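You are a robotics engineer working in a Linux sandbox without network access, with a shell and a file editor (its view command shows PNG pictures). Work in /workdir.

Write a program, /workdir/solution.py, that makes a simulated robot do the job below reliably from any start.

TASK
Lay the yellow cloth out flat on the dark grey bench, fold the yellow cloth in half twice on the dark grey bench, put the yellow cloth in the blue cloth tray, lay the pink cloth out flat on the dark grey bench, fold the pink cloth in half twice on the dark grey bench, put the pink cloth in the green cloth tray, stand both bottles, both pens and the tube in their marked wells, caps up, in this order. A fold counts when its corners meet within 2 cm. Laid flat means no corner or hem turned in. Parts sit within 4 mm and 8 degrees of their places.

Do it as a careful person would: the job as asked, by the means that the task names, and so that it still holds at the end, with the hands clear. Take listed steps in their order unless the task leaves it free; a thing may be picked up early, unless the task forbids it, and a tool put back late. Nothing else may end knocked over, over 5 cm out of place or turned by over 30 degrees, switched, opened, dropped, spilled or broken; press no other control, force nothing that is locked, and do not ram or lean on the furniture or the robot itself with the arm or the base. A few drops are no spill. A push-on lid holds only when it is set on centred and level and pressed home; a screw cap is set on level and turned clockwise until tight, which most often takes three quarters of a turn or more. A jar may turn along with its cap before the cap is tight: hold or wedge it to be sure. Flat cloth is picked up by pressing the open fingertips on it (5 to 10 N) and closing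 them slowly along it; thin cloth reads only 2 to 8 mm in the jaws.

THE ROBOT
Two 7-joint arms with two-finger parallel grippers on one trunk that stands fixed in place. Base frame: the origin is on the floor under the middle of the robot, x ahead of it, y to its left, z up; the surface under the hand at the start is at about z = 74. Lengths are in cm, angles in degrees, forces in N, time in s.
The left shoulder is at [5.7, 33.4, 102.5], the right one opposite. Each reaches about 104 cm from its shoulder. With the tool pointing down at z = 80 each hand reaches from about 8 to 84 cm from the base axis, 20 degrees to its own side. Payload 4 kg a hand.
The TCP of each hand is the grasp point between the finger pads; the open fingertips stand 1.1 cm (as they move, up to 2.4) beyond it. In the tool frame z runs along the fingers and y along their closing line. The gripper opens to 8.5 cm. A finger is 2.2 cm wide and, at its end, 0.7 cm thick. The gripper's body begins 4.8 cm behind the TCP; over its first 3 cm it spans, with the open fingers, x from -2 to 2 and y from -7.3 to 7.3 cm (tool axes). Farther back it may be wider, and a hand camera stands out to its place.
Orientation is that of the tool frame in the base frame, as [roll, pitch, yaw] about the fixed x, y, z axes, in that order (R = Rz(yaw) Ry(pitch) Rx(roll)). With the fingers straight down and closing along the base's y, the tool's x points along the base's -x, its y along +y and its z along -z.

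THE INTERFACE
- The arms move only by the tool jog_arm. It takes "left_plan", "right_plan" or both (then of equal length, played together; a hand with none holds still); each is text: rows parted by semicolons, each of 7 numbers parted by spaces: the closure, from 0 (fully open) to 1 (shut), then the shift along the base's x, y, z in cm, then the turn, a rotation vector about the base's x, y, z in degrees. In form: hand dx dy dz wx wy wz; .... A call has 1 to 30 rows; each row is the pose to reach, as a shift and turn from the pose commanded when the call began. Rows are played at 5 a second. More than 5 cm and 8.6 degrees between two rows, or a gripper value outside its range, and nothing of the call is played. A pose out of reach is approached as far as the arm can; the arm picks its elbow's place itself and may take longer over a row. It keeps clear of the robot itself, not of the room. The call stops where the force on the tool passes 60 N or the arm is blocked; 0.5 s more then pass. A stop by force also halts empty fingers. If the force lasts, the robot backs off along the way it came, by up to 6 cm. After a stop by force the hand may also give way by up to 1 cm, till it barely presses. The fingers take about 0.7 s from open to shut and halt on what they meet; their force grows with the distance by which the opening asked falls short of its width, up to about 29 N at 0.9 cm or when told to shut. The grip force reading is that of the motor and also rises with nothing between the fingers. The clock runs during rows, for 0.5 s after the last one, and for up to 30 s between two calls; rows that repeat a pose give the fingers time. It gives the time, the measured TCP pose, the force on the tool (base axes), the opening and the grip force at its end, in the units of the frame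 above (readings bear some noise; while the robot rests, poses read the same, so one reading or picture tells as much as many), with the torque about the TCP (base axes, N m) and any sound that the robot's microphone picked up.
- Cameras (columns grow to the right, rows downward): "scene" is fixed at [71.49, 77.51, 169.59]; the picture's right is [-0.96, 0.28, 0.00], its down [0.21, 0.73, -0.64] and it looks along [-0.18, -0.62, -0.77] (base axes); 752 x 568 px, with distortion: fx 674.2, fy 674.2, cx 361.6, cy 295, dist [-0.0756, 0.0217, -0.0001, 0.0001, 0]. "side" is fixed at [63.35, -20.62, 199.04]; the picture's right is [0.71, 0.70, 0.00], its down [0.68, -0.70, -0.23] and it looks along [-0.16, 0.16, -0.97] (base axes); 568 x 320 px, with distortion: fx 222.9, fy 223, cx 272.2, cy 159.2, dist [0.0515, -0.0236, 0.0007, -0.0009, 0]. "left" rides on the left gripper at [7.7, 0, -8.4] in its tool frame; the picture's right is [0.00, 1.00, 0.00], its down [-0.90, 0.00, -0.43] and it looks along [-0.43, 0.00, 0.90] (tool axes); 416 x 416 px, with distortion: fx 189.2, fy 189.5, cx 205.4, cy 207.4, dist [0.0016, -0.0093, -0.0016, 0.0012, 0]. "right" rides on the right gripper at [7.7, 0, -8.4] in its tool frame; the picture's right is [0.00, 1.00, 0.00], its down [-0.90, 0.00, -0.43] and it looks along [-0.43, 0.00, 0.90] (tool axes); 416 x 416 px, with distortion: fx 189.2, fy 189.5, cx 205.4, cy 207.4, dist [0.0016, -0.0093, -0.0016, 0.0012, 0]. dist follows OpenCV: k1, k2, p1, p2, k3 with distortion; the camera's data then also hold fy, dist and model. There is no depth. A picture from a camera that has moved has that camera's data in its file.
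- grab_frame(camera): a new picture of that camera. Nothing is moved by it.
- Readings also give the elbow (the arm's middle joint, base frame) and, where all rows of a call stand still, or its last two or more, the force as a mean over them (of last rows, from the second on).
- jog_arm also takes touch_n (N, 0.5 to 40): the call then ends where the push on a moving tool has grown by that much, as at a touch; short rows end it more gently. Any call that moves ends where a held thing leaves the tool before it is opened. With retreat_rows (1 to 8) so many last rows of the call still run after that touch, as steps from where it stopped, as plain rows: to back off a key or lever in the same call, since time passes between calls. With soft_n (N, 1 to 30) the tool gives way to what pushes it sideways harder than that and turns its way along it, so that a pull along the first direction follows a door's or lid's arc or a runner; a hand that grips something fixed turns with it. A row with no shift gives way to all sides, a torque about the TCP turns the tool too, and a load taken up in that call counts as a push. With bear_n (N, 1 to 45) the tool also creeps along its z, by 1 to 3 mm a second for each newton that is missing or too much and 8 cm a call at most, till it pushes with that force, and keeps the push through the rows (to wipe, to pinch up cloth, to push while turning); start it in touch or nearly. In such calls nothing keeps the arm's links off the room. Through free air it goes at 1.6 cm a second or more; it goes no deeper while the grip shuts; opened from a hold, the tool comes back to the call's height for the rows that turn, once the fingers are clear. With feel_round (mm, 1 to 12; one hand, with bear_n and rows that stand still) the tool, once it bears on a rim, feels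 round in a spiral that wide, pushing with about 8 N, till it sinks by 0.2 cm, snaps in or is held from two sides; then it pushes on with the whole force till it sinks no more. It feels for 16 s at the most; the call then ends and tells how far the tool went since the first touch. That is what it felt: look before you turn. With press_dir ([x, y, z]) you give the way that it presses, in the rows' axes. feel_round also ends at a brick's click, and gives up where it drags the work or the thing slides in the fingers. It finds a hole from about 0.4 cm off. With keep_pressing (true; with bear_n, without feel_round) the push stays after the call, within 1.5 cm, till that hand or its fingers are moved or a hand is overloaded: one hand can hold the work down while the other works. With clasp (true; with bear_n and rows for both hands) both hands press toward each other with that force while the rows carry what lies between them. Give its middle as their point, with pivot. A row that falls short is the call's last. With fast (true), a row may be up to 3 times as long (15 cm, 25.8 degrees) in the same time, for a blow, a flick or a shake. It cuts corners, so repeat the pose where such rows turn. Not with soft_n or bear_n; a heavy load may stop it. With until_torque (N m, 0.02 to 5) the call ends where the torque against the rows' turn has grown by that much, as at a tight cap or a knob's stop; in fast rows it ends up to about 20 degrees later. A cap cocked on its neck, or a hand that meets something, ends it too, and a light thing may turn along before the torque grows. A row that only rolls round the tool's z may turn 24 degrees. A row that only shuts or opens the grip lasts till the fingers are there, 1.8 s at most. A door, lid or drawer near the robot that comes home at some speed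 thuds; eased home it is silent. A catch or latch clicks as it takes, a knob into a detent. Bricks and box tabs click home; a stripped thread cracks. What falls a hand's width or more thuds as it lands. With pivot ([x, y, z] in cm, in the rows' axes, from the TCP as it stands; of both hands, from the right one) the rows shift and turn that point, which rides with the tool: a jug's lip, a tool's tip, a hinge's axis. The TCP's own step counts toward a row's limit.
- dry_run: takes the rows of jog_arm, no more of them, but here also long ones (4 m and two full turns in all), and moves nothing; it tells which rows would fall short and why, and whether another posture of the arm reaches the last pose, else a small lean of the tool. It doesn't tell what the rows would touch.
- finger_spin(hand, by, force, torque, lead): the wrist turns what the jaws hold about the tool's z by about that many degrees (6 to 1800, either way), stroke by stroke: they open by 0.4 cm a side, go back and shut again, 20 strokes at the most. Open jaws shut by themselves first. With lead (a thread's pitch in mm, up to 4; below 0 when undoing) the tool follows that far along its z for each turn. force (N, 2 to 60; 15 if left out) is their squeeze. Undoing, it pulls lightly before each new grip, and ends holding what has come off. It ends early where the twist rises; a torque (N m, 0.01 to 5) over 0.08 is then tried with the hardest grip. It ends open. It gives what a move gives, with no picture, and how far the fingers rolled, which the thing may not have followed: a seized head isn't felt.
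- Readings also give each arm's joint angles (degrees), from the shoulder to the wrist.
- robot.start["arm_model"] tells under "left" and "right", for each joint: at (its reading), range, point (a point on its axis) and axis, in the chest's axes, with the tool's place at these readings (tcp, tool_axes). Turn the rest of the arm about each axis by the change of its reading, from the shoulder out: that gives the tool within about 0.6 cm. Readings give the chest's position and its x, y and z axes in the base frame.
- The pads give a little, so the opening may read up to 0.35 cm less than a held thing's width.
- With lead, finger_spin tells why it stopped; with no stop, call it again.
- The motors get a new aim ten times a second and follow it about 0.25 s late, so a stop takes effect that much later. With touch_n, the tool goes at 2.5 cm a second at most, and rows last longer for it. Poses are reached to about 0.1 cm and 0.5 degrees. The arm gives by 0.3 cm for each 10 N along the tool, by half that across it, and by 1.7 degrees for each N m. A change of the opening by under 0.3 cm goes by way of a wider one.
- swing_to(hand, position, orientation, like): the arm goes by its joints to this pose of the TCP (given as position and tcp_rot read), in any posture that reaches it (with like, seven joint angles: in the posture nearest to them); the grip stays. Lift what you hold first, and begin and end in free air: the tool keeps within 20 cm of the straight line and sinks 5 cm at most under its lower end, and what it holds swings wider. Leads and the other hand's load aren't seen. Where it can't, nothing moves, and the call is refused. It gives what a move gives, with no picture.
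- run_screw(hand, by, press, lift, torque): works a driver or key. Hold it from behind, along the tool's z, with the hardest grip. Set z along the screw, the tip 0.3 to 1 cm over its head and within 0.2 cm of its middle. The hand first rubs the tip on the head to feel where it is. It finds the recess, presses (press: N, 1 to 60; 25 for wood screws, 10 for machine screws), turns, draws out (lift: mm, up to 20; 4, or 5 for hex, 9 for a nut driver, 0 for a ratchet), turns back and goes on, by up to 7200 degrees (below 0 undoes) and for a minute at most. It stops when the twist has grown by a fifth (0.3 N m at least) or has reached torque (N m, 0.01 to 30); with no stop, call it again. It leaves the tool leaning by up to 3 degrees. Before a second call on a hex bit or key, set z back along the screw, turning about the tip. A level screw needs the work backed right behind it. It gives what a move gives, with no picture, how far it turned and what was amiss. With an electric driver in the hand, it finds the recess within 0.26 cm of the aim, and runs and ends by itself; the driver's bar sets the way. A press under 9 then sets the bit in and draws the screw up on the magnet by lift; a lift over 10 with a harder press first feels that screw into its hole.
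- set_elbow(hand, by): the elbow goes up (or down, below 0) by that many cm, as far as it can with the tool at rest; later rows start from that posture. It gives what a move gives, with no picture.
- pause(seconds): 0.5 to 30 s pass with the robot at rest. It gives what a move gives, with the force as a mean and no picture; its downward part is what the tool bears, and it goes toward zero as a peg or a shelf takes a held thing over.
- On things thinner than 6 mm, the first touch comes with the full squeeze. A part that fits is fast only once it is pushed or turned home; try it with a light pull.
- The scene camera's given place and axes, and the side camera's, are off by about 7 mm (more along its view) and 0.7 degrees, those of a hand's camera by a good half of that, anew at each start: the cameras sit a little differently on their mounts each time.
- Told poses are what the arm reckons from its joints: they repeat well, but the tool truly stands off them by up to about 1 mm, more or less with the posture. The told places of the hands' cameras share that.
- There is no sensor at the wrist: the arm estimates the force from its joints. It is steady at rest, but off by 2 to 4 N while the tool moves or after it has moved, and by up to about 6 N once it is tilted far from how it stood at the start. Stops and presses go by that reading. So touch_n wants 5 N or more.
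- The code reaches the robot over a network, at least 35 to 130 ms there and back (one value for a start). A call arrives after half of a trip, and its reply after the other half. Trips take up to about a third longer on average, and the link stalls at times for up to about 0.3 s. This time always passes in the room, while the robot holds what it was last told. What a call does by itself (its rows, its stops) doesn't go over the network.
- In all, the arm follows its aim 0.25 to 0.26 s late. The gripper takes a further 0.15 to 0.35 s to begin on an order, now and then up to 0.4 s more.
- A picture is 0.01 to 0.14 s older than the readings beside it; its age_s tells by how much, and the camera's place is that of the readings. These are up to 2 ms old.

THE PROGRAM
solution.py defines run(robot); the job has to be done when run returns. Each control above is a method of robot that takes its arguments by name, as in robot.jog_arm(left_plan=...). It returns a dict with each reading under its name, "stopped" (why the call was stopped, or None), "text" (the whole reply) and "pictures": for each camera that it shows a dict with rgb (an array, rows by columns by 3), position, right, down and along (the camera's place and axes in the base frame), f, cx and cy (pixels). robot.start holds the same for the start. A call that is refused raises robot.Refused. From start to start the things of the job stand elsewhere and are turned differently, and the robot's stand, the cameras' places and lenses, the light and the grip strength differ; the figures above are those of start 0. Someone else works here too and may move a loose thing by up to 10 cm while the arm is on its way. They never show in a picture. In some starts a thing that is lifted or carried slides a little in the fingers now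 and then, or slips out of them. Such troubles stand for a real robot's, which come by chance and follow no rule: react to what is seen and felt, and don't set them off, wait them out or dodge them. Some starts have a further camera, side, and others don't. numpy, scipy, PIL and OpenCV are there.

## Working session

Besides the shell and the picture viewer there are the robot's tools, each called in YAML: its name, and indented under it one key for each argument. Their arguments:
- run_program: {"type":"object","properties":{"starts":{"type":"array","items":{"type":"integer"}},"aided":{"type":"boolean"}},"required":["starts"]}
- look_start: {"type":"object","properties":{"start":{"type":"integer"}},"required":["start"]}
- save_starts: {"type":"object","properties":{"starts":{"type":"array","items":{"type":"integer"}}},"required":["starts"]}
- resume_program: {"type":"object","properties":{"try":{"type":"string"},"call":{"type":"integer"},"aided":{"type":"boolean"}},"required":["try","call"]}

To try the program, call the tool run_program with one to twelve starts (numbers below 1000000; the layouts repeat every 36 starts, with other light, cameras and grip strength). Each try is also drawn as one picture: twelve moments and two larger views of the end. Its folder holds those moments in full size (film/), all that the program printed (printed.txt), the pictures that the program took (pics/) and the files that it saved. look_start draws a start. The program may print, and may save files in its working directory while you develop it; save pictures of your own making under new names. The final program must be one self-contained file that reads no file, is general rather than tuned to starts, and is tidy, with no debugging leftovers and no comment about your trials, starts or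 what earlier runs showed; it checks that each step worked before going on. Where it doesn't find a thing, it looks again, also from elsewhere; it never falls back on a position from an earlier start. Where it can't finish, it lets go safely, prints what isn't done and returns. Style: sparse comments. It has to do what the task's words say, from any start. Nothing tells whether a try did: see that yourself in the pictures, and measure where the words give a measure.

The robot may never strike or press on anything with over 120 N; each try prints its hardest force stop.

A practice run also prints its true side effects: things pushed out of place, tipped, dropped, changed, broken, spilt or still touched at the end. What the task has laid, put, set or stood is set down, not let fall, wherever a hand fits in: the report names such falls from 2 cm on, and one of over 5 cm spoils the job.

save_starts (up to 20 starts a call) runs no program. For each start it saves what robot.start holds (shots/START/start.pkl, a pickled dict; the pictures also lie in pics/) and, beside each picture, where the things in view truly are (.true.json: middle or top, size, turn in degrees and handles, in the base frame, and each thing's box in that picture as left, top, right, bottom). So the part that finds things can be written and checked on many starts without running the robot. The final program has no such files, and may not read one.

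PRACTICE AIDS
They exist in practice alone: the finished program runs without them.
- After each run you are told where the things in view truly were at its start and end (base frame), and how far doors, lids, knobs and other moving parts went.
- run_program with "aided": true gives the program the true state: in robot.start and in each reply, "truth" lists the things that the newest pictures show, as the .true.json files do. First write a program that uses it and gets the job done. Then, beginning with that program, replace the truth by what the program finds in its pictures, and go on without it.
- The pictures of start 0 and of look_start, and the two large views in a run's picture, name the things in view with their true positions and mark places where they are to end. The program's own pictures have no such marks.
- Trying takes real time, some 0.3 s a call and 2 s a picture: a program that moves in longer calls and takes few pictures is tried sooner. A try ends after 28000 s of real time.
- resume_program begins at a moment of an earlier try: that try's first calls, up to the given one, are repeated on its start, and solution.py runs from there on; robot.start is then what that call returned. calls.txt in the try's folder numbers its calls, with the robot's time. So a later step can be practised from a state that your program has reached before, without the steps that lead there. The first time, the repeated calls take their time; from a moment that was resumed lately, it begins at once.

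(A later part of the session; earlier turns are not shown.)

```bash
cd /workdir && cat src/50_find.py src/80_job.py
```

```text
# ---------------------------------------------------------------- finding the trays and the kit

BLOCK_HALF, BLOCK_TOP, WELL_FLOOR = np.array([8.5, 5.5]), BENCH + 3, BENCH + 0.5
Part = namedtuple("Part", "colour radius low high")
Kind = namedtuple("Kind", "name body cap well")
# Wells are given along the block's long and short side; each has a label in its thing's colour.
KIT = [
    Kind("alcohol bottle", Part("white", 1.8, 0, 7.0), Part("blue", 0.85, 7.0, 9.4), (-5.4, 2.55)),
    Kind("cleaner bottle", Part("red", 1.55, 0, 7.7), Part("white", 1.1, 7.7, 9.5), (0.25, 2.55)),
    Kind("flux pen", Part("orange", 0.8, 0, 10.0), Part("black", 0.8, 10.0, 12.5), (-2.65, -2.6)),
    Kind("oil pen", Part("blue", 0.8, 0, 10.0), Part("black", 0.8, 10.0, 12.5), (3.1, -2.6)),
    Kind("swab tube", Part("green", 1.3, 0, 7.2), Part("white", 1.3, 7.2, 8.2), (5.7, 2.55)),
]
PLAY = 0.12
LIKELY = 0.3


def find_tray(views, colour):
    """Corners of the tray's rim."""
    shade = blend(views, [v.shade(colour) for v in views], BENCH + 2.5)[0]
    for mask in itertools.islice(blobs(shade > 0), 4):
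        box = cv2.minAreaRect((MAP_CORNER + CELL * outline(mask)).astype(np.float32))
        if 18 < min(box[1]) and max(box[1]) < 22.5:
            return cv2.boxPoints(box).astype(float)
    return None


class Block(namedtuple("Block", "x y yaw")):
    @property
    def middle(self):
        return np.array([self.x, self.y])

    def place(self, local):
        return self.middle + np.asarray(local) @ [heading(self.yaw), heading(self.yaw + 90)]

    def covers(self, xy):
        return bool((np.abs([heading(self.yaw), heading(self.yaw + 90)] @ (xy - self.middle)) < BLOCK_HALF).all())

    def spheres(self):
        grid = np.stack(np.meshgrid(np.linspace(-7.2, 7.2, 11), np.linspace(-4.2, 4.2, 7)), -1).reshape(-1, 2)
        return np.array([(*xy, BLOCK_TOP - 1.4, 1.5) for xy in self.place(grid)])


def find_block(views, empty):
    """The block's rough place, from its white top, its coloured labels and its empty wells."""
    white, seen = blend(views, [v.shade("white") for v in views], BLOCK_TOP)
    white = cv2.resize((white * seen).astype(np.float32), None, fx=0.5, fy=0.5, interpolation=cv2.INTER_AREA)
    offsets = (np.moveaxis(np.indices((61, 61)), 0, -1) - 30) * 2 * CELL
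    best = 0.4, None
    for yaw in range(0, 360, 4):
        local = offsets @ np.array([heading(yaw), heading(yaw + 90)]).T
        outside = (np.abs(local) - BLOCK_HALF).max(-1)
        pattern = np.where(outside < 0, 1.0, -1.0 * (outside < 1.2))
        for kind in KIT:
            pattern[np.linalg.norm(local - kind.well, axis=-1) < kind.body.radius] = -3 * (kind in empty)
            if kind.body.colour != "white":
                pattern[(np.abs(local - kind.well + [0, kind.body.radius + 0.8]) < [2.0, 0.45]).all(-1)] = -1.5
        fit = cv2.filter2D(white, -1, (pattern / np.abs(pattern).sum()).astype(np.float32), borderType=cv2.BORDER_CONSTANT)
        if fit.max() > best[0]:
            best = fit.max(), Block(*MAP_CORNER + CELL * (2 * np.array(np.unravel_index(fit.argmax(), fit.shape)) + 0.5), yaw)
    log("block", best[1] and np.array(best[1]), float(best[0]))  #D
    return best[1]


def well_pixel(view, kind, near):
    """Where the picture shows the middle of an empty well's rim, if it is within 1 cm of near."""
    grid = (np.moveaxis(np.indices((141, 141)), 0, -1) - 70) * 0.05
    light, seen = view.read(np.log(view.hsv[..., 2] + 0.3), np.dstack([near + grid, np.full(grid.shape[:2], BLOCK_TOP)]))
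    beyond = np.linalg.norm(grid[20:-20, 20:-20], axis=-1) - kind.body.radius - PLAY
    rim = beyond * np.exp(-(beyond / 0.2) ** 2)
    rim = np.where(rim > 0, rim / rim[rim > 0].sum(), -rim / rim[rim < 0].sum()).astype(np.float32)
    fit = cv2.matchTemplate(light, rim, cv2.TM_CCORR)
    if fit.max() < 0.22 or not seen[np.linalg.norm(grid, axis=-1) < kind.body.radius + 0.6].all():
        return None
    peak = np.maximum(fit - 0.85 * fit.max(), 0)
    return view.project(at(near + (peak[..., None] * grid[50:-50, 50:-50]).sum((0, 1)) / peak.sum(), BLOCK_TOP))


def fit_block(views, block, empty, mount, remount):
    """The block's exact place from the rims of its wells; with remount, the camera's offset is refined too."""
    marks = [(view, kind, well_pixel(view, kind, block.place(kind.well))) for view in views for kind in empty]
    marks = [mark for mark in marks if mark[2] is not None]
    if len(marks) < max(1, len(views) * len(empty) * 0.6):
        return None, mount
    start = np.array([*block, *mount])

    def misses(guess):
        for view in views:
            view.remount(guess[3:])
        gaps = [view.on_level(pixel, BLOCK_TOP)[0] - Block(*guess[:3]).place(kind.well) for view, kind, pixel in marks]
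        return np.concatenate([*gaps, (guess - start) * [0.002, 0.002, 0.01, *[0.06 if remount else 10] * 6]])

    best = least_squares(misses, start, loss="soft_l1", f_scale=0.06).x
    log("wells", len(marks), "block", best[:3], "mount", best[3:], "misses", np.round(misses(best)[:-9], 2))  #D
    return Block(*best[:3]), best[3:]


def beyond_hull(points, window):
    """How far each pixel of the window lies outside the points' convex hull."""
    hull = cv2.convexHull(points.reshape(-1, 2).astype(np.float32))[:, 0]
    normals = (np.roll(hull, -1, 0) - hull)[:, ::-1] * np.float32([1, -1])
    normals /= np.linalg.norm(normals, axis=1, keepdims=True) + 1e-6
    pixels = np.moveaxis(np.mgrid[window][::-1], 0, -1).astype(np.float32)
    return (pixels @ normals.T - np.sum(hull * normals, 1)).max(-1)


class Item(namedtuple("Item", "kind foot axis")):
    @property
    def standing(self):
        return self.axis[2] > 0.7

    @property
    def middle(self):
        return self.foot + self.axis * self.kind.cap.high / 2

    def spheres(self):
        radius = self.kind.body.radius
        return np.array([(*(self.foot + h * self.axis), radius + 0.1) for h in np.linspace(radius, self.kind.cap.high - 0.7 * radius, 8)])

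    def likeness(self, views):
        """How well the views show the body, the cap and a margin of another colour, each from -1 to 1."""
        parts = self.kind.body, self.kind.cap
        side = unit(np.cross(self.axis, [1, 0, 0] if self.standing else UP))
        ring = np.array([heading(a) for a in range(0, 360, 20)]) @ [side, np.cross(self.axis, side)]
        sunk = (BLOCK_TOP - WELL_FLOOR) * (self.standing and self.foot[2] > BENCH + 0.3)
        ends = [[self.foot + max(h, sunk) * self.axis + part.radius * ring for h in (part.low, part.high)] for part in parts]
        sums = np.zeros((3, 2))
        for view in views:
            distance = float((self.middle - view.place) @ view.axes[:, 2])
            rims = view.project(ends)
            margin = 0.6 * view.focal[0] / max(distance, 1)
            low = np.maximum(np.floor(rims.min((0, 1, 2)) - margin - 1), 0).astype(int)
            high = np.minimum(np.ceil(rims.max((0, 1, 2)) + margin + 2), view.rgb.shape[1::-1]).astype(int)
            if distance < 7 or (high <= low).any():
                continue
            window = np.s_[low[1]:high[1], low[0]:high[0]]
            outside = [beyond_hull(rim, window) for rim in rims]
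            covers = [np.clip(0.5 - d, 0, 1) for d in outside]
            front = int((view.place - self.foot) @ self.axis > parts[1].low)
            covers[1 - front] *= 1 - covers[front]
            covers.append(np.clip(0.5 + margin - np.minimum(*outside), 0, 1) * (1 - sum(covers)))
            fits = [view.shade(part.colour)[window] for part in parts]
            fits.append(-np.max([fit for fit, part in zip(fits, parts) if not (sunk and part.colour == "white")], axis=0))
            for k, part in enumerate(parts):
                if part.colour == "white" and self.standing:  # upright white is as grey as the bench
                    covers[k] *= np.clip(0.5 - beyond_hull(rims[k, 1], window), 0, 1)
            sums += [((cover * fit)[view.clear[window]].sum(), cover[view.clear[window]].sum()) for cover, fit in zip(covers, fits)]
        return sums[:, 0] / (sums[:, 1] + 12)

    def refined(self, views):
        """The likeliest place nearby, and how likely it is."""
        def varied(change):
            if self.standing:
                return self._replace(foot=self.foot + at(change, 0))
            axis = at(heading(bearing(self.axis) + 10 * change[2]), 0)
            return self._replace(foot=self.middle + at(change, 0) - axis * self.kind.cap.high / 2, axis=axis)

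        count = 2 if self.standing else 3
        simplex = np.vstack([np.full(count, -0.25), 0.6 * np.eye(count)])
        best = minimize(lambda change: -varied(change).likeness(views).sum(), np.zeros(count), method="Nelder-Mead",
                        options={"initial_simplex": simplex, "xatol": 0.01, "fatol": 1e-3, "maxfev": 90})
        item = varied(best.x)
        fits = item.likeness(views)
        return item, float(min(fits.mean(), fits.min() + 0.7))


def guesses(kind, view):
    """Places where the thing would stand or lie, if a spot of its colours in the view were it."""
    radius = kind.body.radius
    for part in (kind.body, kind.cap):
        height = part.high if part.colour == "white" else (part.low + part.high) / 2
        mask = cv2.morphologyEx(((view.shade(part.colour) > 0) & view.clear).astype(np.uint8), cv2.MORPH_CLOSE, np.ones((3, 3)))
        for blob in itertools.islice(blobs(mask), 10 * (part.colour != "black")):
            pixels = np.argwhere(blob)[:, ::-1]
            if len(pixels) < 8 or view.rays(pixels)[:, 2].max() > -0.2:
                continue
            flat = view.on_level(pixels, BENCH + radius)
            spread, axes = np.linalg.eigh(np.cov(flat.T))
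            if spread[0] < 4 and spread[1] < 40:
                yield Item(kind, at(view.on_level(pixels.mean(0), BENCH + height)[0], BENCH), UP)
                for turn in (0, 180) if part is kind.body else ():
                    along = heading(bearing(axes[:, 1]) + turn)
                    yield Item(kind, at(flat.mean(0) - part.high / 2 * along, BENCH + radius), at(along, 0))


def find_item(kind, views, block):
    """The thing as it stands or lies on the bench; None if the views don't show it."""
    found = [item for view in views for item in guesses(kind, view) if not (block and block.covers(item.middle[:2]))]
    found.sort(key=lambda item: -item.likeness(views)[:2].sum())
    item, fit = max((item.refined(views) for item in found[:4]), key=lambda result: result[1], default=(None, 0))
    log("find", kind.name, item and np.round(item.middle, 2), item and np.round(item.axis, 2), fit, item and item.likeness(views))  #D
    return item if fit > LIKELY else None


# ---------------------------------------------------------------- the job

TRAYS = {"yellow": "blue", "pink": "green"}
ROUNDS = 60
ROUNDS = 30  #D


def survey(rig):
    """Pictures of the whole bench from both hands."""
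    views = []
    for x, y, yaw, lean in ((42, 14, 60, 0), (57, 22, 160, 20), (44, 36, 235, 0)):
        rig.travel({h: reaching(h, pose([x, y * SIDE[h], BENCH + 32], yaw * SIDE[h], (lean, 0))) for h in HANDS})
        views += [rig.look(h) for h in HANDS]
    return views


def free_place(item, others, edge, box):
    """The nearest place for the thing's foot beyond the edge and clear of the others, within a box known to be bench."""
    best = math.inf, None
    for xy in itertools.product(*(np.arange(low + 2, high - 2, 1.5) for low, high in zip(*box))):
        moved = item._replace(foot=item.foot + at(xy - item.middle[:2], 0))
        spheres = moved.spheres()
        if spheres[:, 1].min() > edge + 1 and spheres[:, 1].max() < box[1][1]:
            cost = 0.1 * norm(moved.foot - item.foot) + max(0, 5 - gap(spheres, others)) ** 2 + 0.2 * max(0, 34 - xy[0], xy[0] - 66)
            best = min(best, (cost, moved.foot), key=lambda place: place[0])
    return best[1]


class Job:
    def __init__(self, rig):
        self.rig = rig
        self.kit, self.cloths = Kit(rig), Cloths(rig)
        self.trays, self.heaps = {}, {}
        self.to_fold, self.surveys = list(TRAYS), 0

    def prepare(self):
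        rig = self.rig
        views = [View(rig.robot.start["pictures"][h], h, rig.mount[h]) for h in HANDS if h in rig.robot.start["pictures"]]
        views += survey(rig)
        for h in HANDS:
            own = [v for v in views if v.hand == h]
            rig.mount[h], rig.grey[h] = calibrate(own), np.median([v.grey for v in own], axis=0)
        pickle.dump([(v.hand, v.picture) for v in views], open("views.pkl", "wb"))  #D
        self.arrange(views)

    def arrange(self, views):
        """Finds everything and frees a part of the bench beside the trays."""
        cloths = self.cloths
        self.surveys += 1
        for colour in TRAYS.values():
            tray = find_tray(views, colour)
            self.trays[colour] = self.look_at_tray(colour, np.array([52.0, -34.0]))[0] if tray is None else tray
        rims = np.concatenate(list(self.trays.values()))
        cloths.near_edge = cloths.near_edge or rims[:, 0].min() - 3.5
        cloths.centre = np.array([max(46, cloths.near_edge + 21), rims[:, 1].max() + 17.5])
        log("zone", cloths.centre, cloths.near_edge)  #D
        self.heaps = {colour: find_patch(views, colour, BENCH + 1) or cloths.observe(colour, level=BENCH + 1) for colour in self.to_fold}
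        self.kit.locate_all(views)
        self.clear_kit()
        self.note_obstacles()
        for colour in self.to_fold[1:]:
            self.park(colour)
            self.note_obstacles(self.heaps[colour])

    def look_at_tray(self, colour, around):
        for shift in [(0, 0), (10, 0), (-10, 0), (0, -12), (20, -8), (-18, 8)]:
            self.rig.travel({"right": overlooking("right", around + shift - [4, 0], 27, -180)})
            view = self.rig.look("right")
            tray = find_tray([view], colour)
            if tray is not None:
                return tray, view
        raise Trouble(f"the {colour} tray was not found")

    def note_obstacles(self, parked=None):
        """The kit, the trays' rims, the row of boxes beyond the trays and a cloth that waits its turn."""
        rims = np.concatenate([np.linspace(tray, np.roll(tray, 1, 0), 14).reshape(-1, 2) for tray in self.trays.values()])
        boxes = [(x, self.trays["green"][:, 1].max() - 1, BENCH + 3, 3) for x in self.cloths.near_edge + np.arange(59, 75, 3)]
        cloth = [(*xy, BENCH + 1.5, 1) for xy in parked.rim[::8]] if parked else []
        self.cloths.rims = rims
        self.cloths.obstacles = np.concatenate([self.kit.obstacles(), [(*xy, BENCH + 1.7, 0.8) for xy in rims], boxes + cloth])

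    def clear_kit(self):
        """Moves the bottles and pens that are in the cloths' way farther left."""
        kit = self.kit
        cloth = np.array([(*xy, BENCH + 2, 0.5) for heap in self.heaps.values() for xy in heap.rim[::6]])
        known = np.concatenate([kit.obstacles()[:, :2], cloth[:, :2], *self.trays.values()])
        for kind in sorted(KIT, key=lambda kind: not kit.items[kind].standing):
            item = kit.items[kind]
            edge = self.cloths.centre[1] + 21.5
            if item.spheres()[:, 1].min() < edge:
                foot = free_place(item, np.concatenate([kit.obstacles(but=kind), cloth]), edge, (known.min(0), known.max(0)))
                log("ASIDE", kind.name, item.foot, foot)  #D
                if foot is not None:
                    kit.move_aside(kind, foot)

    def park(self, colour):
        """Takes a cloth to the far side of the bench, out of the other's way."""
        cloths, centre = self.cloths, self.cloths.centre
        room = min([8, *(y - centre[1] - 9 for x, y in self.heaps[self.to_fold[0]].rim if x > centre[0] + 22)])
        around = self.heaps[colour].middle
        for attempt in range(6):
            self.heaps[colour] = patch = cloths.observe(colour, around, BENCH + 1)
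            log("PARK", patch.rim[:, 0].min() - centre[0])  #D
            if patch.rim[:, 0].min() > centre[0] + 23.5 - max(0, attempt - 1):
                return
            around = centre + [33, -4]
            places = cloths.inner_places(patch)
            cloths.trail("left" if centre[1] > -4 else "right", patch, places, centre + [33, max(room, -4)], centre + [33, -8])
        raise Trouble(f"the {colour} cloth could not be moved aside")

    def see(self, colour, around, level):
        """The cloth's outline; if something has been moved into the free space, that is cleared first."""
        patch = self.cloths.observe(colour, around, level)
        if self.surveys < 4 and self.cloths.crowded(patch):
            self.arrange(survey(self.rig))
            patch = self.cloths.observe(colour, patch.middle, level)
        return patch

    def stow(self, patch):
        """Puts the folded cloth in its tray; tells whether it lies there, still folded."""
        colour = TRAYS[patch.colour]
        self.trays[colour] = self.look_at_tray(colour, self.trays[colour].mean(0))[0]
        self.note_obstacles()
        if not self.cloths.put_in(patch, self.trays[colour]):
            self.cloths.fetch(patch)
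            return False
        self.trays[colour], view = self.look_at_tray(colour, self.trays[colour].mean(0))
        seen = find_patch([view], patch.colour, BENCH + 1.2)
        if seen: self.cloths.report(seen, patch.colour)  #D
        if not seen:
            return False
        margin = min(cv2.pointPolygonTest(self.trays[colour].astype(np.float32), tuple(xy), True) for xy in seen.rim)
        log("STOWED", self.trays[colour].mean(0), seen.middle, "margin", margin)  #D
        return margin > 0.2 and seen.spans(HALF, HALF, 1.6, 1.2, 2.0)

    def put_away(self, colour):
        """Flat, folded twice and in its tray; begins anew where a step leaves the cloth untidy."""
        cloths, around = self.cloths, self.heaps[colour].middle
        cloths.led, cloths.best = np.zeros(2), 0
        folds = ears = nearly = 0
        for _ in range(ROUNDS):
            patch, around = self.see(colour, around, BENCH + (0.2, 0.4, 0.8)[folds]), None
            ease = 0.1 * np.clip(nearly - 2, 0, 4)
            nearly += patch.spans(CLOTH, CLOTH, 1.4, 1.1, 3.3)
            if folds == 2 and patch.area < 260: cloths.closeups(patch)  #D
            try:
                if folds == 2 and patch.spans(HALF, HALF, 1.3, 0.9, 1.6):
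                    if self.stow(patch):
                        self.to_fold.remove(colour)
                        return
                    around = patch.middle
                elif folds and patch.spans(CLOTH, HALF, 1.2, 0.9, 1.4):
                    folds = 2
                    cloths.fold(patch, False, self.trays[TRAYS[colour]][:, 0].mean())
                elif patch.spans(CLOTH, CLOTH, 1.0 + ease, 0.7 + ease, 3.3):
                    ear = cloths.find_ear(patch)
                    folds, ears = (0, ears + 1) if ear else (1, 0)
                    if not ear:
                        cloths.fold(patch, True, 46)
                    elif ears % 3 == 0 or not cloths.turn_out(ear):
                        cloths.smooth(patch, flip=ear.size > 1.1)
                elif folds:
                    folds = nearly = 0
                    cloths.fetch(patch)
                else:
                    cloths.smooth(patch)
            except Trouble as trouble:
                print(f"Trying again: {trouble}.")
                cloths.free_hands()
        raise Trouble(f"the {colour} cloth would not lie flat and fold neatly into its tray")

    def stand(self, kind):
        self.rig.travel({"right": resting("right")})
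        self.kit.stand(kind)

    def clear_hands(self):
        if self.kit.taken:
            self.kit.set_down(*self.kit.taken)
        self.cloths.free_hands()
        self.rig.travel({h: resting(h) for h in HANDS})


def run(robot):
    job = Job(Rig(robot))
    job.cloths.variant = int(robot.start["left_position"][0] * 100)  #D
    steps = [("freeing the bench", job.prepare)]
    steps += [(f"the {colour} cloth", partial(job.put_away, colour)) for colour in TRAYS]
    steps += [(f"the {kind.name}", partial(job.stand, kind)) for kind in KIT]
    try:
        while steps:
            steps[0][1]()
            log("DONE", steps[0][0])  #D
            steps.pop(0)
    except (Trouble, robot.Refused) as trouble:
        print(f"Stopped: {trouble}. Not done: {', '.join(name for name, _ in steps)}.")
    try:
        job.clear_hands()
    except (Trouble, robot.Refused) as trouble:
        print(f"The hands could not be cleared: {trouble}.")
```

```bash
cd /workdir && cat src/60_kit.py; cat dev/r2.py; cat dev/f2.py; ls runs | tail -5; ls runs/053* | head -30
```

```text
# ---------------------------------------------------------------- the kit

KIT_YAWS = range(-15, 286, 15)
PROBES = [(0, 0), (0.3, 0), (-0.3, 0), (0, 0.25), (0, -0.25), (0.6, 0), (-0.6, 0), (0.9, 0), (-0.9, 0)]
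Grip = namedtuple("Grip", "height yaw tilt end_yaw end_tilt")


def grip_pose(item, grip):
    """The open hand round the thing; it leans only about its closing line, so that the pads lie along the thing."""
    width = 2 * item.kind.body.radius
    if item.standing:
        q = pose(np.zeros(3), grip.yaw, grip.tilt * heading(grip.yaw))
        q = q.but(p=item.foot + grip.height * UP - q.axes[:, 2])
    else:
        yaw = wrap(bearing(item.axis), grip.yaw, 180)
        q = touching((item.foot + grip.height * item.axis)[:2], yaw, grip.tilt * heading(yaw), width, BENCH + max(0.15, width / 2 - 1.2))
    return q.but(grip=closure(width + 2.4))


def end_pose(item, grip, foot):
    """The hand with the thing's foot at its new place."""
    start = grip_pose(item, grip)
    yaw = start.yaw + grip.end_yaw - grip.yaw if grip.end_tilt == grip.tilt and not item.standing else grip.end_yaw
    q = pose(np.zeros(3), yaw, grip.end_tilt * heading(yaw), closure(2 * item.kind.body.radius + 1.2))
    return q.but(p=foot - q.axes @ start.axes.T @ (item.foot - start.p))


class Kit:
    """The bottles, the pens and the tube, all handled by the left hand."""

    hand = "left"

    def __init__(self, rig):
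        self.rig = rig
        self.block, self.measured = None, False
        self.items, self.placed = {}, []
        self.taken = None

    @property
    def empty(self):
        return [kind for kind in KIT if kind not in self.placed]

    def in_well(self, kind):
        return Item(kind, at(self.block.place(kind.well), WELL_FLOOR), UP)

    def obstacles(self, but=None):
        things = [self.in_well(kind) if kind in self.placed else self.items.get(kind) for kind in KIT if kind is not but]
        return np.concatenate([thing.spheres() for thing in [self.block, *things] if thing] + [np.zeros((0, 4))])

    def raised(self, q, load=0.0):
        """The pose, high enough for the hand and a load that hangs so far below it to pass over the kit."""
        top = max([BENCH + 9.5] + [WELL_FLOOR + kind.cap.high for kind in self.placed])
        under = max(load, (q.p[2] - q.spheres()[:, 2] + q.spheres()[:, 3]).max())
        return q.but(p=at(q.p, max(q.p[2], top + 1.5 + under)))

    def way_to(self, q, load=0.0):
        here = self.rig.pose(self.hand)
        ends = [self.raised(here, load), self.raised(q, load)]
        return [reaching(self.hand, end.but(p=at(end.p, max(e.p[2] for e in ends)))) for end in ends] + [q]

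    def go(self, q, load=0.0):
        way = self.way_to(q, load)
        if self.rig.move({self.hand: way}) and not (load and self.rig.width(self.hand) < 0.5):
            self.rig.travel({self.hand: way[1]})
            self.rig.travel({self.hand: q})

    # ---- looking

    def view_of(self, xy, yaw, height, load=0.0):
        """A picture from about straight above a place."""
        q = pose(at(xy + 7.7 * heading(yaw), BENCH + height), yaw, grip=self.rig.grip[self.hand] if load else 0)
        self.go(reaching(self.hand, q), load)
        return self.rig.look(self.hand)

    def search(self, find, last=None):
        """Looks from place after place, first round where it last was, till find gives something for the views."""
        places = [(46, 22, 170), (46, 40, 120), (66, 36, 200), (66, 16, 150), (34, 30, 200), (44, 2, 120)]
        views = []
        for x, y, yaw in ([] if last is None else [(*last[:2], 150)]) + places:
            views.append(self.view_of(np.array([x, y]), yaw, 30))
            found = find(views)
            if found:
                return found
        return None

    def locate(self, kind, views=(), last=None):
        item = find_item(kind, views, self.block) or self.search(lambda views: find_item(kind, views, self.block), last)
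        if not item:
            raise Trouble(f"the {kind.name} was not found")
        self.items[kind] = item

    def locate_all(self, views):
        self.block = find_block(views, self.empty) or self.search(lambda views: find_block(views, self.empty))
        if not self.block:
            raise Trouble("the kit block was not found")
        for kind in KIT:
            self.locate(kind, views)

    def measure(self, load=0.0):
        """Finds the block's exact place; the first time from two sides, which also trues the camera."""
        rig, hand = self.rig, self.hand
        for attempt in range(3):
            near = float(np.clip(rig.pose(hand).yaw, 110, 230)) if attempt == 0 else 100 + 50 * attempt
            views = [self.view_of(self.block.middle, yaw, 20 + 6 * attempt + load, load) for yaw in ([near] if self.measured else [75, 250])]
            for rough in (self.block, None):
                rough = rough or find_block(views, self.empty)
                block, mount = fit_block(views, rough, self.empty, rig.mount[hand], not self.measured) if rough else (None, None)
                if block:
                    self.block, rig.mount[hand], self.measured = block, mount, True
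                    log("TRUE block", rig.thing("kit block") and [rig.thing("kit block")[k] for k in ("centre", "yaw")])  #D
                    return views
        raise Trouble("the wells were not found")

    # ---- choosing a grip

    def crowding(self, q, obstacles):
        spheres = q.spheres()
        room = min(gap(spheres, obstacles), (spheres[10:, 2] - spheres[10:, 3]).min() - BENCH)
        return math.inf if room < -0.3 else 4 * max(0, 1.2 - room) ** 2

    def grips(self, item, foot, upright):
        """The ways to take the thing and to set it down, cheapest first."""
        obstacles = self.obstacles(but=item.kind)
        if item.standing:
            starts = [(yaw, tilt, tilt) for tilt in range(-40, 41, 10) for yaw in KIT_YAWS]
        else:
            yaws = [yaw for yaw in bearing(item.axis) + np.arange(-360, 541, 180) if KIT_YAWS[0] - 20 < yaw < KIT_YAWS[-1] + 15]
            starts = [(yaw, -side * tilt, side * (90 * upright - tilt)) for yaw in yaws for tilt in (45, 38, 30, 20, 10, 0)
                      for side in [np.sign(heading(yaw) @ item.axis[:2])]]

        heights = (6.0, 8.5, 11.0) if item.kind.cap.high > 12 else (5.7, 6.8)

        def cost(q):
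            if not (in_reach(self.hand, q) and in_reach(self.hand, self.raised(q, 7))):
                return math.inf
            return self.crowding(q, obstacles) + norm(q.lean) / 25 + (abs(q.yaw - 146) / 110) ** 2 + max(0, 34 - norm(q.wrist - SHOULDER[self.hand])) / 6

        found, ends = [], {}
        for height, (yaw, tilt, end_tilt) in itertools.product(heights, starts):
            first = cost(grip_pose(item, Grip(height, yaw, tilt, 0, 0))) + 0.25 * (height - heights[0])
            for end_yaw in (KIT_YAWS if upright else [yaw]) if first < math.inf else ():
                grip, end = Grip(height, yaw, tilt, end_yaw, end_tilt), (height, end_yaw, end_tilt)
                if end not in ends:
                    ends[end] = cost(end_pose(item, grip, foot))
                found.append((first + ends[end] + abs(end_yaw - yaw) / 150, grip))
        self.costs = sorted(found)[:1]  #D
        return [grip for total, grip in sorted(found) if total < math.inf]

    def plan(self, item, foot, upright):
        tried = []
        for grip in self.grips(item, foot, upright):
            if all(np.abs(np.subtract(grip, other))[1:].sum() > 25 for other in tried):
                start, end = grip_pose(item, grip), end_pose(item, grip, foot)
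                if self.rig.can_follow(self.hand, self.way_to(start) + [self.raised(start, 9), reaching(self.hand, self.raised(end, 9)), end]):
                    log("GRIP", item.kind.name, np.array(grip, float), "tried", len(tried))  #D
                    return grip
                tried.append(grip)
                if len(tried) > 40:
                    break
        raise Trouble(f"the hand has no way to take the {item.kind.name}")

    # ---- moves

    def holds(self, kind):
        return -0.6 < self.rig.width(self.hand) - 2 * kind.body.radius < 0.3

    def release(self, kind):
        rig, hand = self.rig, self.hand
        self.taken = None
        rig.play({hand: [rig.pose(hand).but(grip=closure(2 * kind.body.radius + 1.2))] * 3})
        rig.move({hand: reaching(hand, self.raised(rig.pose(hand)))}, step=3)

    def pick(self, kind, foot, upright):
        """Looks again from just above the thing, grips it and lifts it; gives the grip."""
        rig, hand = self.rig, self.hand
        for _ in range(6):
            item = self.items[kind]
            grip = self.plan(item, foot, upright)
            self.go(grip_pose(item, grip).shifted([0, 0, 7]))
            view = rig.look(hand)
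            seen, fit = item.refined([view])
            log("LOOK", kind.name, seen.middle, seen.axis, fit, seen.likeness([view]), "TRUE", rig.thing(kind.name) and [rig.thing(kind.name)[k] for k in ("centre", "yaw", "tilt")])  #D
            if fit < LIKELY:
                self.locate(kind, [view], item.middle)
                continue
            self.items[kind] = seen
            if norm(seen.foot - item.foot) > 0.9:
                continue
            q = grip_pose(seen, grip)
            if not rig.move({hand: [q.shifted([0, 0, 4]), q]}, step=1.2):
                rig.play({hand: [q.but(grip=g) for g in np.linspace(q.grip, 1, 6)[1:]]})
                if self.holds(kind):
                    self.taken = kind, q
                    rig.move({hand: self.raised(q, 7).but(grip=1.0)}, step=2.5)
                    if self.holds(kind):
                        return grip
            self.release(kind)
            self.locate(kind, last=item.middle)
        raise Trouble(f"the {kind.name} could not be picked up")

    def set_down(self, kind, q):
        """Lowers the thing till it touches the bench and lets go."""
        self.go(q.but(grip=1.0).shifted([0, 0, 3.5]), load=9)
        if self.holds(kind):
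            self.rig.move({self.hand: q.but(grip=1.0).shifted([0, 0, -0.1])}, step=0.4, touch_n=7)
        self.release(kind)

    def insert(self, kind, q):
        """Lowers the thing into its well, probing beside the spot while it meets the rim; tells whether it is in."""
        rig, hand = self.rig, self.hand
        rim = BLOCK_TOP - WELL_FLOOR
        q = q.but(grip=1.0)
        self.go(q.shifted([0, 0, rim + 3.5]), load=9)
        rig.call("grab_frame", camera=hand); t = rig.thing(kind.name); log("HOVER", kind.name, "well", self.block.place(kind.well), "expect z", WELL_FLOOR + rim + 3.5 + kind.cap.high / 2, "TRUE", t and [t[k] for k in ("centre", "yaw", "tilt")])  #D
        for ahead, aside in PROBES:
            if not self.holds(kind):
                return False
            spot = q.p[:2] + ahead * heading(q.yaw) + aside * heading(q.yaw + 90)
            rig.move({hand: [q.but(p=at(spot, z)) for z in (rig.pose(hand).p[2], q.p[2] - 0.3)]}, step=0.35, touch_n=7)
            here = rig.pose(hand)
            log("INSERT", kind.name, (ahead, aside), "height", here.p[2] - q.p[2])  #D
            if here.p[2] - q.p[2] < rim - 0.9:
                return self.holds(kind)
            rig.move({hand: here.but(p=at(here.p, max(here.p[2], q.p[2] + rim) + 0.5))})
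        return False

    # ---- steps

    def move_aside(self, kind, foot):
        for _ in range(3):
            item = self.items[kind]
            grip = self.pick(kind, foot, item.standing)
            item = self.items[kind]
            self.set_down(kind, end_pose(item, grip, foot))
            view = self.view_of(item._replace(foot=foot).middle[:2] - [4, 0], 150, 22)
            self.items[kind], fit = item._replace(foot=foot).refined([view])
            if fit > LIKELY:
                return
            self.locate(kind, [view], foot)
        raise Trouble(f"the {kind.name} could not be moved aside")

    def stand(self, kind):
        self.measure()
        for _ in range(6):
            grip = self.pick(kind, self.in_well(kind).foot, True)
            item = self.items[kind]
            if not self.insert(kind, end_pose(item, grip, self.in_well(kind).foot)) and self.holds(kind):
                self.set_down(*self.taken)
                self.measure()
                continue
            self.placed.append(kind)
            self.release(kind)
            if self.stands(kind):
                return
            self.placed.pop()
            self.measure()
            if self.stands(kind):
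                return self.placed.append(kind)
            self.locate(kind, last=self.block.middle)
        raise Trouble(f"the {kind.name} would not go into its well")

    def stands(self, kind):
        """Whether the well's dark mouth is filled and the thing's colour shows above it."""
        well, coloured = self.block.place(kind.well), int(kind.body.colour == "white")
        mouth = np.array([[at(well + part * kind.body.radius * heading(a), BLOCK_TOP) for a in range(0, 360, 30)] for part in (0.25, 0.6)])
        for yaw in (150, 90, 230, 30):
            view = self.view_of(well + 9 * heading(yaw + 180), yaw, 24)
            light = np.median(view.read(view.hsv[..., 2], mouth)[0])
            fit = self.in_well(kind).likeness([view])
            log("STANDS", kind.name, fit, float(light), "TRUE", self.rig.thing(kind.name) and [self.rig.thing(kind.name)[k] for k in ("centre", "tilt")])  #D
            if light > 0.72 and fit[coloured] > -0.62:
                return True
        return False
import sys,re,glob,ast,numpy as np
# compact timeline per start
for d in sorted(glob.glob(f'runs/{sys.argv[1]}_start*')):
    if len(sys.argv)>2 and d.split('start')[1] not in sys.argv[2:]: continue
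    out=[];n=0;t=0
    for l in open(d+'/log.txt'):
        m=re.match(r'#(\d+) \w+ \d+s t=([\d.]+)',l)
        if m: n,t=int(m[1]),float(m[2]); continue
        w=l.split()
        if not w: continue
        if w[0]=='SEEN':
            c=np.array(ast.literal_eval(l.split(' at ')[1]))
            a=int(w[3]); s=f'{a}'+('F' if 'FLAT' in l else '')+('!' if 'CUT' in l else '')
            g=lambda i,j:np.linalg.norm(c[i,:2]-c[j,:2])
            p=min(([g(0,1),g(2,3)],[g(0,3),g(1,2)]),key=sum)
            mx=max(g(i,j) for i in range(4) for j in range(i))
            if mx<8: s+=f'(q{mx:.1f})'
            elif max(p)<8 and 300<a<480: s+=f'(h{p[0]:.1f},{p[1]:.1f})'
            out.append(s)
        elif w[0]=='ROUND': out.append('>'+(''.join('f' if x=='True' else 'p' for x in re.findall(r'True|False',l)) or 'fetch'))
        elif w[0]=='LAY': out[-1]+=('W' if w[2]=='True' else '')+('+' if w[4]=='1.0' else '-')+('X' if w[-1]=='True' else '')
        elif w[0]=='FOLD': out.append(f'\n   @{n} FOLD{1 if w[1]=="True" else 2}/{w[3]}')
        elif w[0]=='CORNER': out.append(f'c{w[1]}:{float(l.split("size")[1].split()[0]):.1f}'+('^' if float(w[-1])>0.35 else ''))
        elif w[0]=='RUNWAY': out.append('lean'+w[-1])
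        elif w[0]=='EAR': out.append(f'@{n}EAR')
        elif w[0]=='CAUGHT': out.append('caught' if w[1]=='True' else 'missed')
        elif w[0]=='UNMOVED' and float(w[1])>=6: out.append('MOVED')
        elif w[0] in('CROWDED','SHORT','NOSE','STOWED','PARK'): out.append(f'{w[0]}@{n}')
        elif w[0]=='DONE': out.append(f'\n  DONE {w[2]} @{n} t={t:.0f}\n   ')
    print(d,' '.join(out),f'END@{n}')
import sys,re,glob,ast,numpy as np
np.set_printoptions(precision=1,suppress=True,linewidth=200)
which=sys.argv[2] if len(sys.argv)>2 else 'False'
for d in sorted(glob.glob(f'runs/{sys.argv[1]}_start*')):
    L=open(d+'/log.txt').read().split('\n')
    for i,l in enumerate(L):
        if l.startswith('FOLD '+which):
            n=[x for x in L[:i] if x.startswith('#')][-1].split()[0]
            prev=[x for x in L[:i] if x.startswith('SEEN')][-1]
            s=f"{d[5:]}{n} "; w=''
            for x in L[i+1:]:
                if x.startswith('SEEN'):
                    s+=' seen '+' '.join(x.split(' TRUE')[0].split()[3:]); break
                if x.startswith('MIDDLE'): s+=' mid %s,%s'%(x.split()[2],x.split()[3])
                if x.startswith('#'): w=re.findall(r' w([\d.]+)/',x) or w
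                if x.startswith('SPY hanging'):
                    try:
                        c=np.array(ast.literal_eval(x[x.index('[['):])); s+=f' w{w} hang z {c[:,2]-74}'
                    except ValueError: pass
                if x.startswith('SHORT'): s+=' S'
            print(s)
053_start3
053_start35
053_start4
053_start7
053_start9
runs/053_start0:
calls.txt
film
film.png
log.txt
pics
printed.txt
seen.pkl
solution.py
views.pkl

runs/053_start13:
calls.txt
film
film.png
log.txt
pics
printed.txt
seen.pkl
solution.py
views.pkl

runs/053_start17:
calls.txt
film
film.png
log.txt
pics
printed.txt
seen.pkl
```

```bash
cd /workdir && cp -r src dev/src_053 && python3 dev/r2.py 053; python3 dev/f2.py 053 False
```

```text
runs/053_start0 216 PARK@24 185 PARK@38 
  DONE the @38 t=93
    223 >pp+ 368 >pf- 507! 516 >pf+ 699 >ffW- 760F c2:-0.4 c3:1.1^ c1:2.1^ c0:0.5 @108EAR caught 761F c2:-0.3 c3:1.1^ c1:0.9^ c0:0.4 @129EAR caught 767F c2:-0.3 c3:0.3^ c1:0.9^ c0:0.3 >ffW+ 758F c2:-0.2 c3:0.4^ c1:0.6^ c0:0.0 
   @176 FOLD1/0 lean28 383(h0.2,0.4) 
   @192 FOLD2/1 lean28 195(q3.5) END@220
runs/053_start13 201 PARK@12 151 PARK@23 
  DONE the @23 t=64
    222 >pp+ 240 >pf- 563 >ffW+ 750F c1:0.3 c2:0.3 c0:0.5 c3:0.4 
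   @86 FOLD1/0 lean28 377(h0.4,0.8) 
   @102 FOLD2/1 SHORT@103 lean28 194(q2.8) NOSE@128 187(q1.3) STOWED@142 
  DONE yellow @142 t=320
    151 >fetch 193 >fp- 325 >ff- 489 >ff+ 606 >ffW- 740 >ffW+ 720 >ffW- 728 >ffW- 685 >ff+ 711 >ffW- 619 >ffW+X 639 >ff- 744 >ffW- 747 >ffW- 740 >ffW+ 654 >ffW+ 653 >pp- 691 >ff+X 655 >ffW- 752F c2:0.2 c1:0.1 c3:2.0 c0:0.5 @444EAR caught 748F c2:0.2 c1:-0.0 c3:2.2 c0:0.5 @465EAR missed >ff END@480
runs/053_start17 210 PARK@24 155 PARK@35 
  DONE the @35 t=76
    225 >pf- 415 >ffW+ 740F SHORT@73 SHORT@74 c3:0.4 c2:0.2 c0:0.1 c1:-0.0 
   @84 FOLD1/0 lean28 376(h0.8,0.4) 
   @100 FOLD2/0 lean21 189(q1.3) NOSE@123 183(q0.9) STOWED@137 
  DONE yellow @137 t=289
    160 >fetch 247 >pp- 344 >pf+ 373 >pp- 347 >pp+ 536 >ffW- 737F c1:-0.1 c0:0.0 c2:-0.0 c3:0.4 
   @251 FOLD1/0 lean28 381(h1.3,1.1) 
   @267 FOLD2/1 SHORT@268 lean28 SHORT@283 SHORT@284 SHORT@285 SHORT@286 SHORT@287 SHORT@288 203!(q6.4) 204(q6.4) 199 >fp+ 548 >ffW- 745F c2:-0.1 c3:0.6 c1:0.1 c0:0.4 
   @358 FOLD1/0 lean28 380(h1.1,0.5) 
   @374 FOLD2/0 lean28 SHORT@387 SHORT@388 SHORT@389 SHORT@390 SHORT@391 SHORT@392 198!(q3.6) 204(q3.6) 188 >fp+ 182 >fp- 235 >pp+ 522 >ffW- 697 >ff+ 742F c1:-0.0 c2:0.4 c0:0.1 c3:0.7 
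   @505 FOLD1/0 END@511
runs/053_start2  END@65
runs/053_start21 180 PARK@36 154 PARK@47 
  DONE the @47 t=98
    215 >pp- 235 >pf+ 311 >pp- 498! 503 >ff- 615 >ff+ 716 >ffW- 732F c2:-0.2 c3:1.1^ c1:1.9^ c0:0.0 @163EAR caught 730 >ffW- 728 >ffW- 723 >ffW- 702 >ffW+ 734F c1:0.9^ c2:0.0 c0:0.1 c3:0.9^ @250EAR caught 738F c1:1.0^ c2:0.0 c0:0.1 c3:0.2^ >ffW+X 650 >ffW- 745F c1:0.1 c0:-0.0 c2:0.2 c3:0.1 
   @306 FOLD1/0 lean28 374(h0.7,0.3) 
   @322 FOLD2/0 SHORT@323 SHORT@324 lean28 178!(q6.7) 218(q6.7) 189 >fp+ 408 >ff- 730 >ffW- 651 >ffW- 730F c1:0.0 c0:0.1 c2:0.2^ c3:0.8 
   @441 FOLD1/0 lean28 370(h3.9,1.7) 215 >pp END@485
runs/053_start24 208 PARK@36 135 PARK@47 
  DONE the @47 t=91
    228 >pp- 302 >fp+ 702 >ffW- 754F c0:-0.1 c1:0.8^ c3:0.1 c2:0.0 
   @106 FOLD1/0 lean28 376(h0.6,0.8) 238 >pp- 358 >ff- 323(h7.7,7.2) >pf+ 262 >pp- 492 >pf+ 669 >ffW- 750F c0:0.1 c1:0.3^ c3:1.4 c2:-0.1 @256EAR missed >ffW+X 661 >ffW- 746F c0:-0.1 c3:1.2^ c1:0.1 c2:0.2 @301EAR caught 746F c0:0.1 c3:0.2^ c1:0.1 c2:0.3 
   @322 FOLD1/0 lean28 380(h0.3,0.6) 
   @338 FOLD2/0 SHORT@339 lean28 SHORT@353 SHORT@354 SHORT@355 192(q1.4) NOSE@367 182(q0.9) STOWED@381 
  DONE yellow @381 t=839
    138 >fetch 218 >pp+ 207 >pf- 247 >pf+ 229 >pp- 254 >pf+ 439 >ff- END@490
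runs/053_start28 198 PARK@24 151 PARK@35 
  DONE the @35 t=81
    187 >pp 284 >fp- 565 >ff+ 629 >ffW- 738F c1:0.3^ c2:0.1 c0:-0.1 c3:0.1^ 
   @111 FOLD1/0 lean28 376(h0.2,0.2) 
   @128 FOLD2/1 lean28 191(q1.0) NOSE@154 182(q0.6) STOWED@169 
  DONE yellow @169 t=400
    153 >fetch 206 >fp- 290 >pf+ 561 >ffW- 752F CROWDED@235 753F c0:-0.0 c1:0.2 c3:1.2^ c2:-0.1 @265EAR missed >ffW-X 661 >ffW+ 756F c3:-0.2 c2:0.3 c0:-0.1 c1:-0.0 
   @310 FOLD1/0 lean28 380(h0.4,0.1) 
   @326 FOLD2/0 lean28 211(q5.9) 311 >fp+ 343 >fp- 620 >ff+ 719 >ffW- 737F c1:-0.1 c0:-0.2 c2:0.1 c3:0.9 @449EAR missed >ffW- END@471
runs/053_start3 212 PARK@36 133 PARK@50 
  DONE the @50 t=118
    212 >pp+ 280 >fp 531 >fp+ 567 >fp- 612 >ffW- 744 >ffW+ 763F c0:0.0 c1:0.1 c3:0.3^ c2:0.2^ 
   @157 FOLD1/0 lean28 384(h0.5,0.3) 
   @173 FOLD2/0 SHORT@174 SHORT@175 lean28 206(q5.6) 196 >fp+ 213 >fp- 325 >pp+ 370 >pf- 405 >ffW- 745F c1:0.2^ c2:0.1 c0:-0.3 c3:0.3 
   @316 FOLD1/0 lean28 379(h0.6,0.5) 276 >ff- 294 >pf+ 330 >fp- 498 >fp+ 657 >ffW- 703 >ffW+ 722 >ffW- END@457
runs/053_start35 195 PARK@25 153 PARK@36 
  DONE the @36 t=91
    229 >pp+ 550 >ffW- 750F c0:0.4 c1:0.3^ c3:0.4 c2:0.2^ 
   @77 FOLD1/0 lean28 380(h0.4,0.2) 
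   @93 FOLD2/1 lean28 SHORT@110 194(q1.9) NOSE@122 182(q1.3) STOWED@136 
  DONE yellow @136 t=326
    154 >fetch 310 >pp+ 375 >ff- 742F c1:0.4 c0:-0.1 c2:0.3 c3:-0.3 
   @187 FOLD1/0 lean28 379(h0.4,0.6) 
   @204 FOLD2/0 lean28 212 243 >pp+ 334(h6.8,1.5) >fp- 657 >ffW+ 751F c1:0.0 c0:0.4 c2:0.0 c3:1.2 @288EAR missed >ffW+X 664 >ffW- 753F c2:-0.2 c3:1.3^ c1:0.3^ c0:0.2 @333EAR caught 757F c2:-0.2 c3:0.6^ c1:0.2^ c0:0.1 
   @354 FOLD1/0 lean28 382(h0.3,0.6) 
   @370 FOLD2/1 lean28 196(q1.3) NOSE@395 178(q0.6) STOWED@409 
  DONE pink @409 t=928
    
  DONE alcohol @427 t=961
    
  DONE cleaner @443 t=984
    
  DONE flux @459 t=1011
    
  DONE oil @475 t=1037
    END@510
runs/053_start4 193 PARK@12 183 PARK@23 
  DONE the @23 t=61
    207 >pp+ 323 >fp- 568 >ff+ 693 >ffW- 741F c2:0.2 c3:0.1 c1:0.6^ c0:-0.1 
   @98 FOLD1/0 lean28 371(h0.2,0.6) 
   @114 FOLD2/1 SHORT@123 lean28 SHORT@130 SHORT@131 189(q1.2) NOSE@144 175(q0.9) STOWED@158 
  DONE yellow @158 t=387
    188 >fetch 263 >ff+ 321 >pf- 624 >ffW+ 656 >ffW- 742F c2:0.0^ c3:0.3 c1:-0.0 c0:0.2 
   @245 FOLD1/0 lean28 374(h0.3,0.1) 
   @261 FOLD2/0 SHORT@262 lean28 SHORT@276 SHORT@277 188(q1.2) NOSE@288 172(q0.5) STOWED@302 
  DONE pink @302 t=708
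    
  DONE alcohol @320 t=742
    
  DONE cleaner @336 t=767
    
  DONE flux @354 t=798
    
  DONE oil @370 t=826
    
  DONE swab @392 t=861
    END@394
runs/053_start7 205 PARK@24 219 PARK@35 
  DONE the @35 t=79
    196 >pp- 201 >pp+ 386 >fp- 582 >ff+ 709 >ffW- 738F c0:-0.1 c1:0.4^ c3:2.0^ c2:0.3 @128EAR missed >ffW+X 632 >ffW- 744F c0:-0.1 c3:-0.1 c1:0.1 c2:0.0 
   @174 FOLD1/0 lean28 374(h0.5,0.2) 
   @190 FOLD2/1 lean28 SHORT@206 SHORT@207 194(q1.5) NOSE@220 180(q0.8) STOWED@235 
  DONE yellow @235 t=530
    229 >fp+ SHORT@248 SHORT@249 SHORT@252 299 >fp- 469 >ff+ 740F c0:0.1 c3:0.5 c1:0.1 c2:0.2 
   @296 FOLD1/0 lean28 372(h0.4,0.3) 
   @312 FOLD2/0 lean28 SHORT@326 SHORT@327 197(q1.1) NOSE@340 174(q0.5) STOWED@354 
  DONE pink @354 t=818
    
  DONE alcohol @372 t=853
    
  DONE cleaner @390 t=880
    
  DONE flux @406 t=911
    
  DONE oil @425 t=940
    END@636
runs/053_start9  END@53
053_start0#192  mid -13.85,14.15 mid -14.45,14.05 w['0.64', '0.36'] hang z [2.3 2.7 3.3 3.1] seen 195 notch 0.34 [13.6, 13.7, 13.6, 14.1] dent 0.22 whole
053_start13#102  S mid -13.85,13.6 mid -14.1,13.95 w['0.35', '0.45'] hang z [3.5 2.7 2.6 3.1] seen 194 notch 1.49 [12.9, 13.5, 15.0, 14.2] dent 0.19 whole
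053_start17#100  mid -13.8,13.85 mid -13.7,13.8 w['0.31', '0.31'] hang z [2.7 2.7 2.9 3.9] seen 189 notch 0.5 [13.1, 13.5, 13.8, 14.3] dent 0.22 whole
053_start17#267  S mid -14.0,14.05 mid -14.35,13.9 w['0.25', '0.31'] hang z [3.1 4.2 0.6 0.5] S S S S S S seen 203 notch 3.08 [16.2, 12.7, 13.8, 15.1] dent 1.28 CUT
053_start17#374  mid -14.1,13.7 mid -14.25,14.3 w['0.25', '0.31'] hang z [1.7 1.5 3.4 4.1] S S S S S S seen 198 notch 1.64 [13.8, 13.9, 13.2, 15.2] dent 0.2 CUT
053_start21#322  S S mid -13.9,14.05 mid -14.05,13.4 w['0.40', '0.23'] hang z [0.1 0.5 3.9 3.1] seen 178 notch 2.0 [11.5, 14.4, 11.8, 17.1] dent 1.23 CUT
053_start24#338  S mid -14.05,14.3 mid -13.6,14.1 w['0.32', '0.32'] hang z [3.  3.9 3.3 2.9] S S S seen 192 notch 0.37 [13.8, 13.5, 13.7, 13.9] dent 0.14 whole
053_start28#128  mid -14.0,13.8 mid -13.95,13.7 w['0.71', '0.48'] hang z [2.5 3.6 2.5 2.3] seen 191 notch 0.6 [13.4, 13.8, 13.4, 13.8] dent 0.16 whole
053_start28#326  mid -13.8,14.15 mid -13.6,13.95 w['0.24', '0.43'] hang z [1.3 0.8 2.7 3.9] seen 211 notch 1.92 [13.8, 13.5, 14.2, 16.8] dent 0.52 whole
053_start3#173  S S mid -14.0,13.95 mid -14.3,14.05 w['0.33', '0.22'] hang z [0.2 0.1 2.9 4. ] seen 206 notch 2.62 [13.7, 13.9, 16.2, 14.1] dent 0.65 whole
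053_start35#93  mid -14.05,13.95 mid -13.6,14.05 w['0.60', '0.39'] hang z [3.4 3.2 2.6 2.8] S seen 194 notch 0.41 [14.1, 13.9, 13.7, 13.5] dent 0.2 whole
053_start35#204  mid -13.95,14.25 mid -13.95,13.5 w['0.24', '0.36'] hang z [3.2 4.1 0.8 0.1] seen 212 notch 2.96 [13.1, 14.0, 15.5, 16.7] dent 2.56 whole
053_start35#370  mid -14.5,14.0 mid -13.55,14.1 w['0.48', '0.39'] hang z [2.5 2.7 3.2 3. ] seen 196 notch 0.43 [13.8, 13.5, 13.8, 14.2] dent 0.2 whole
053_start4#114  mid -13.75,13.65 mid -14.0,13.25 S w['0.36', '0.61'] hang z [2.6 4.  2.3 2.3] S S seen 189 notch 0.45 [13.4, 13.8, 13.4, 13.8] dent 0.22 whole
053_start4#261  S mid -13.65,13.95 mid -13.3,13.65 w['0.36', '0.50'] hang z [2.7 3.5 2.5 2.6] S S seen 188 notch 0.41 [13.2, 13.8, 13.2, 13.8] dent 0.21 whole
053_start7#190  mid -13.85,14.2 mid -13.85,13.4 w['0.49', '0.36'] hang z [3.2 2.8 2.5 2.7] S S seen 194 notch 0.52 [13.7, 13.8, 13.6, 13.8] dent 0.22 whole
053_start7#312  mid -13.9,14.05 mid -14.0,13.35 w['0.33', '0.33'] hang z [4.1 3.2 2.7 3.7] S S seen 197 notch 0.72 [14.4, 14.1, 13.5, 13.7] dent 0.33 whole
```

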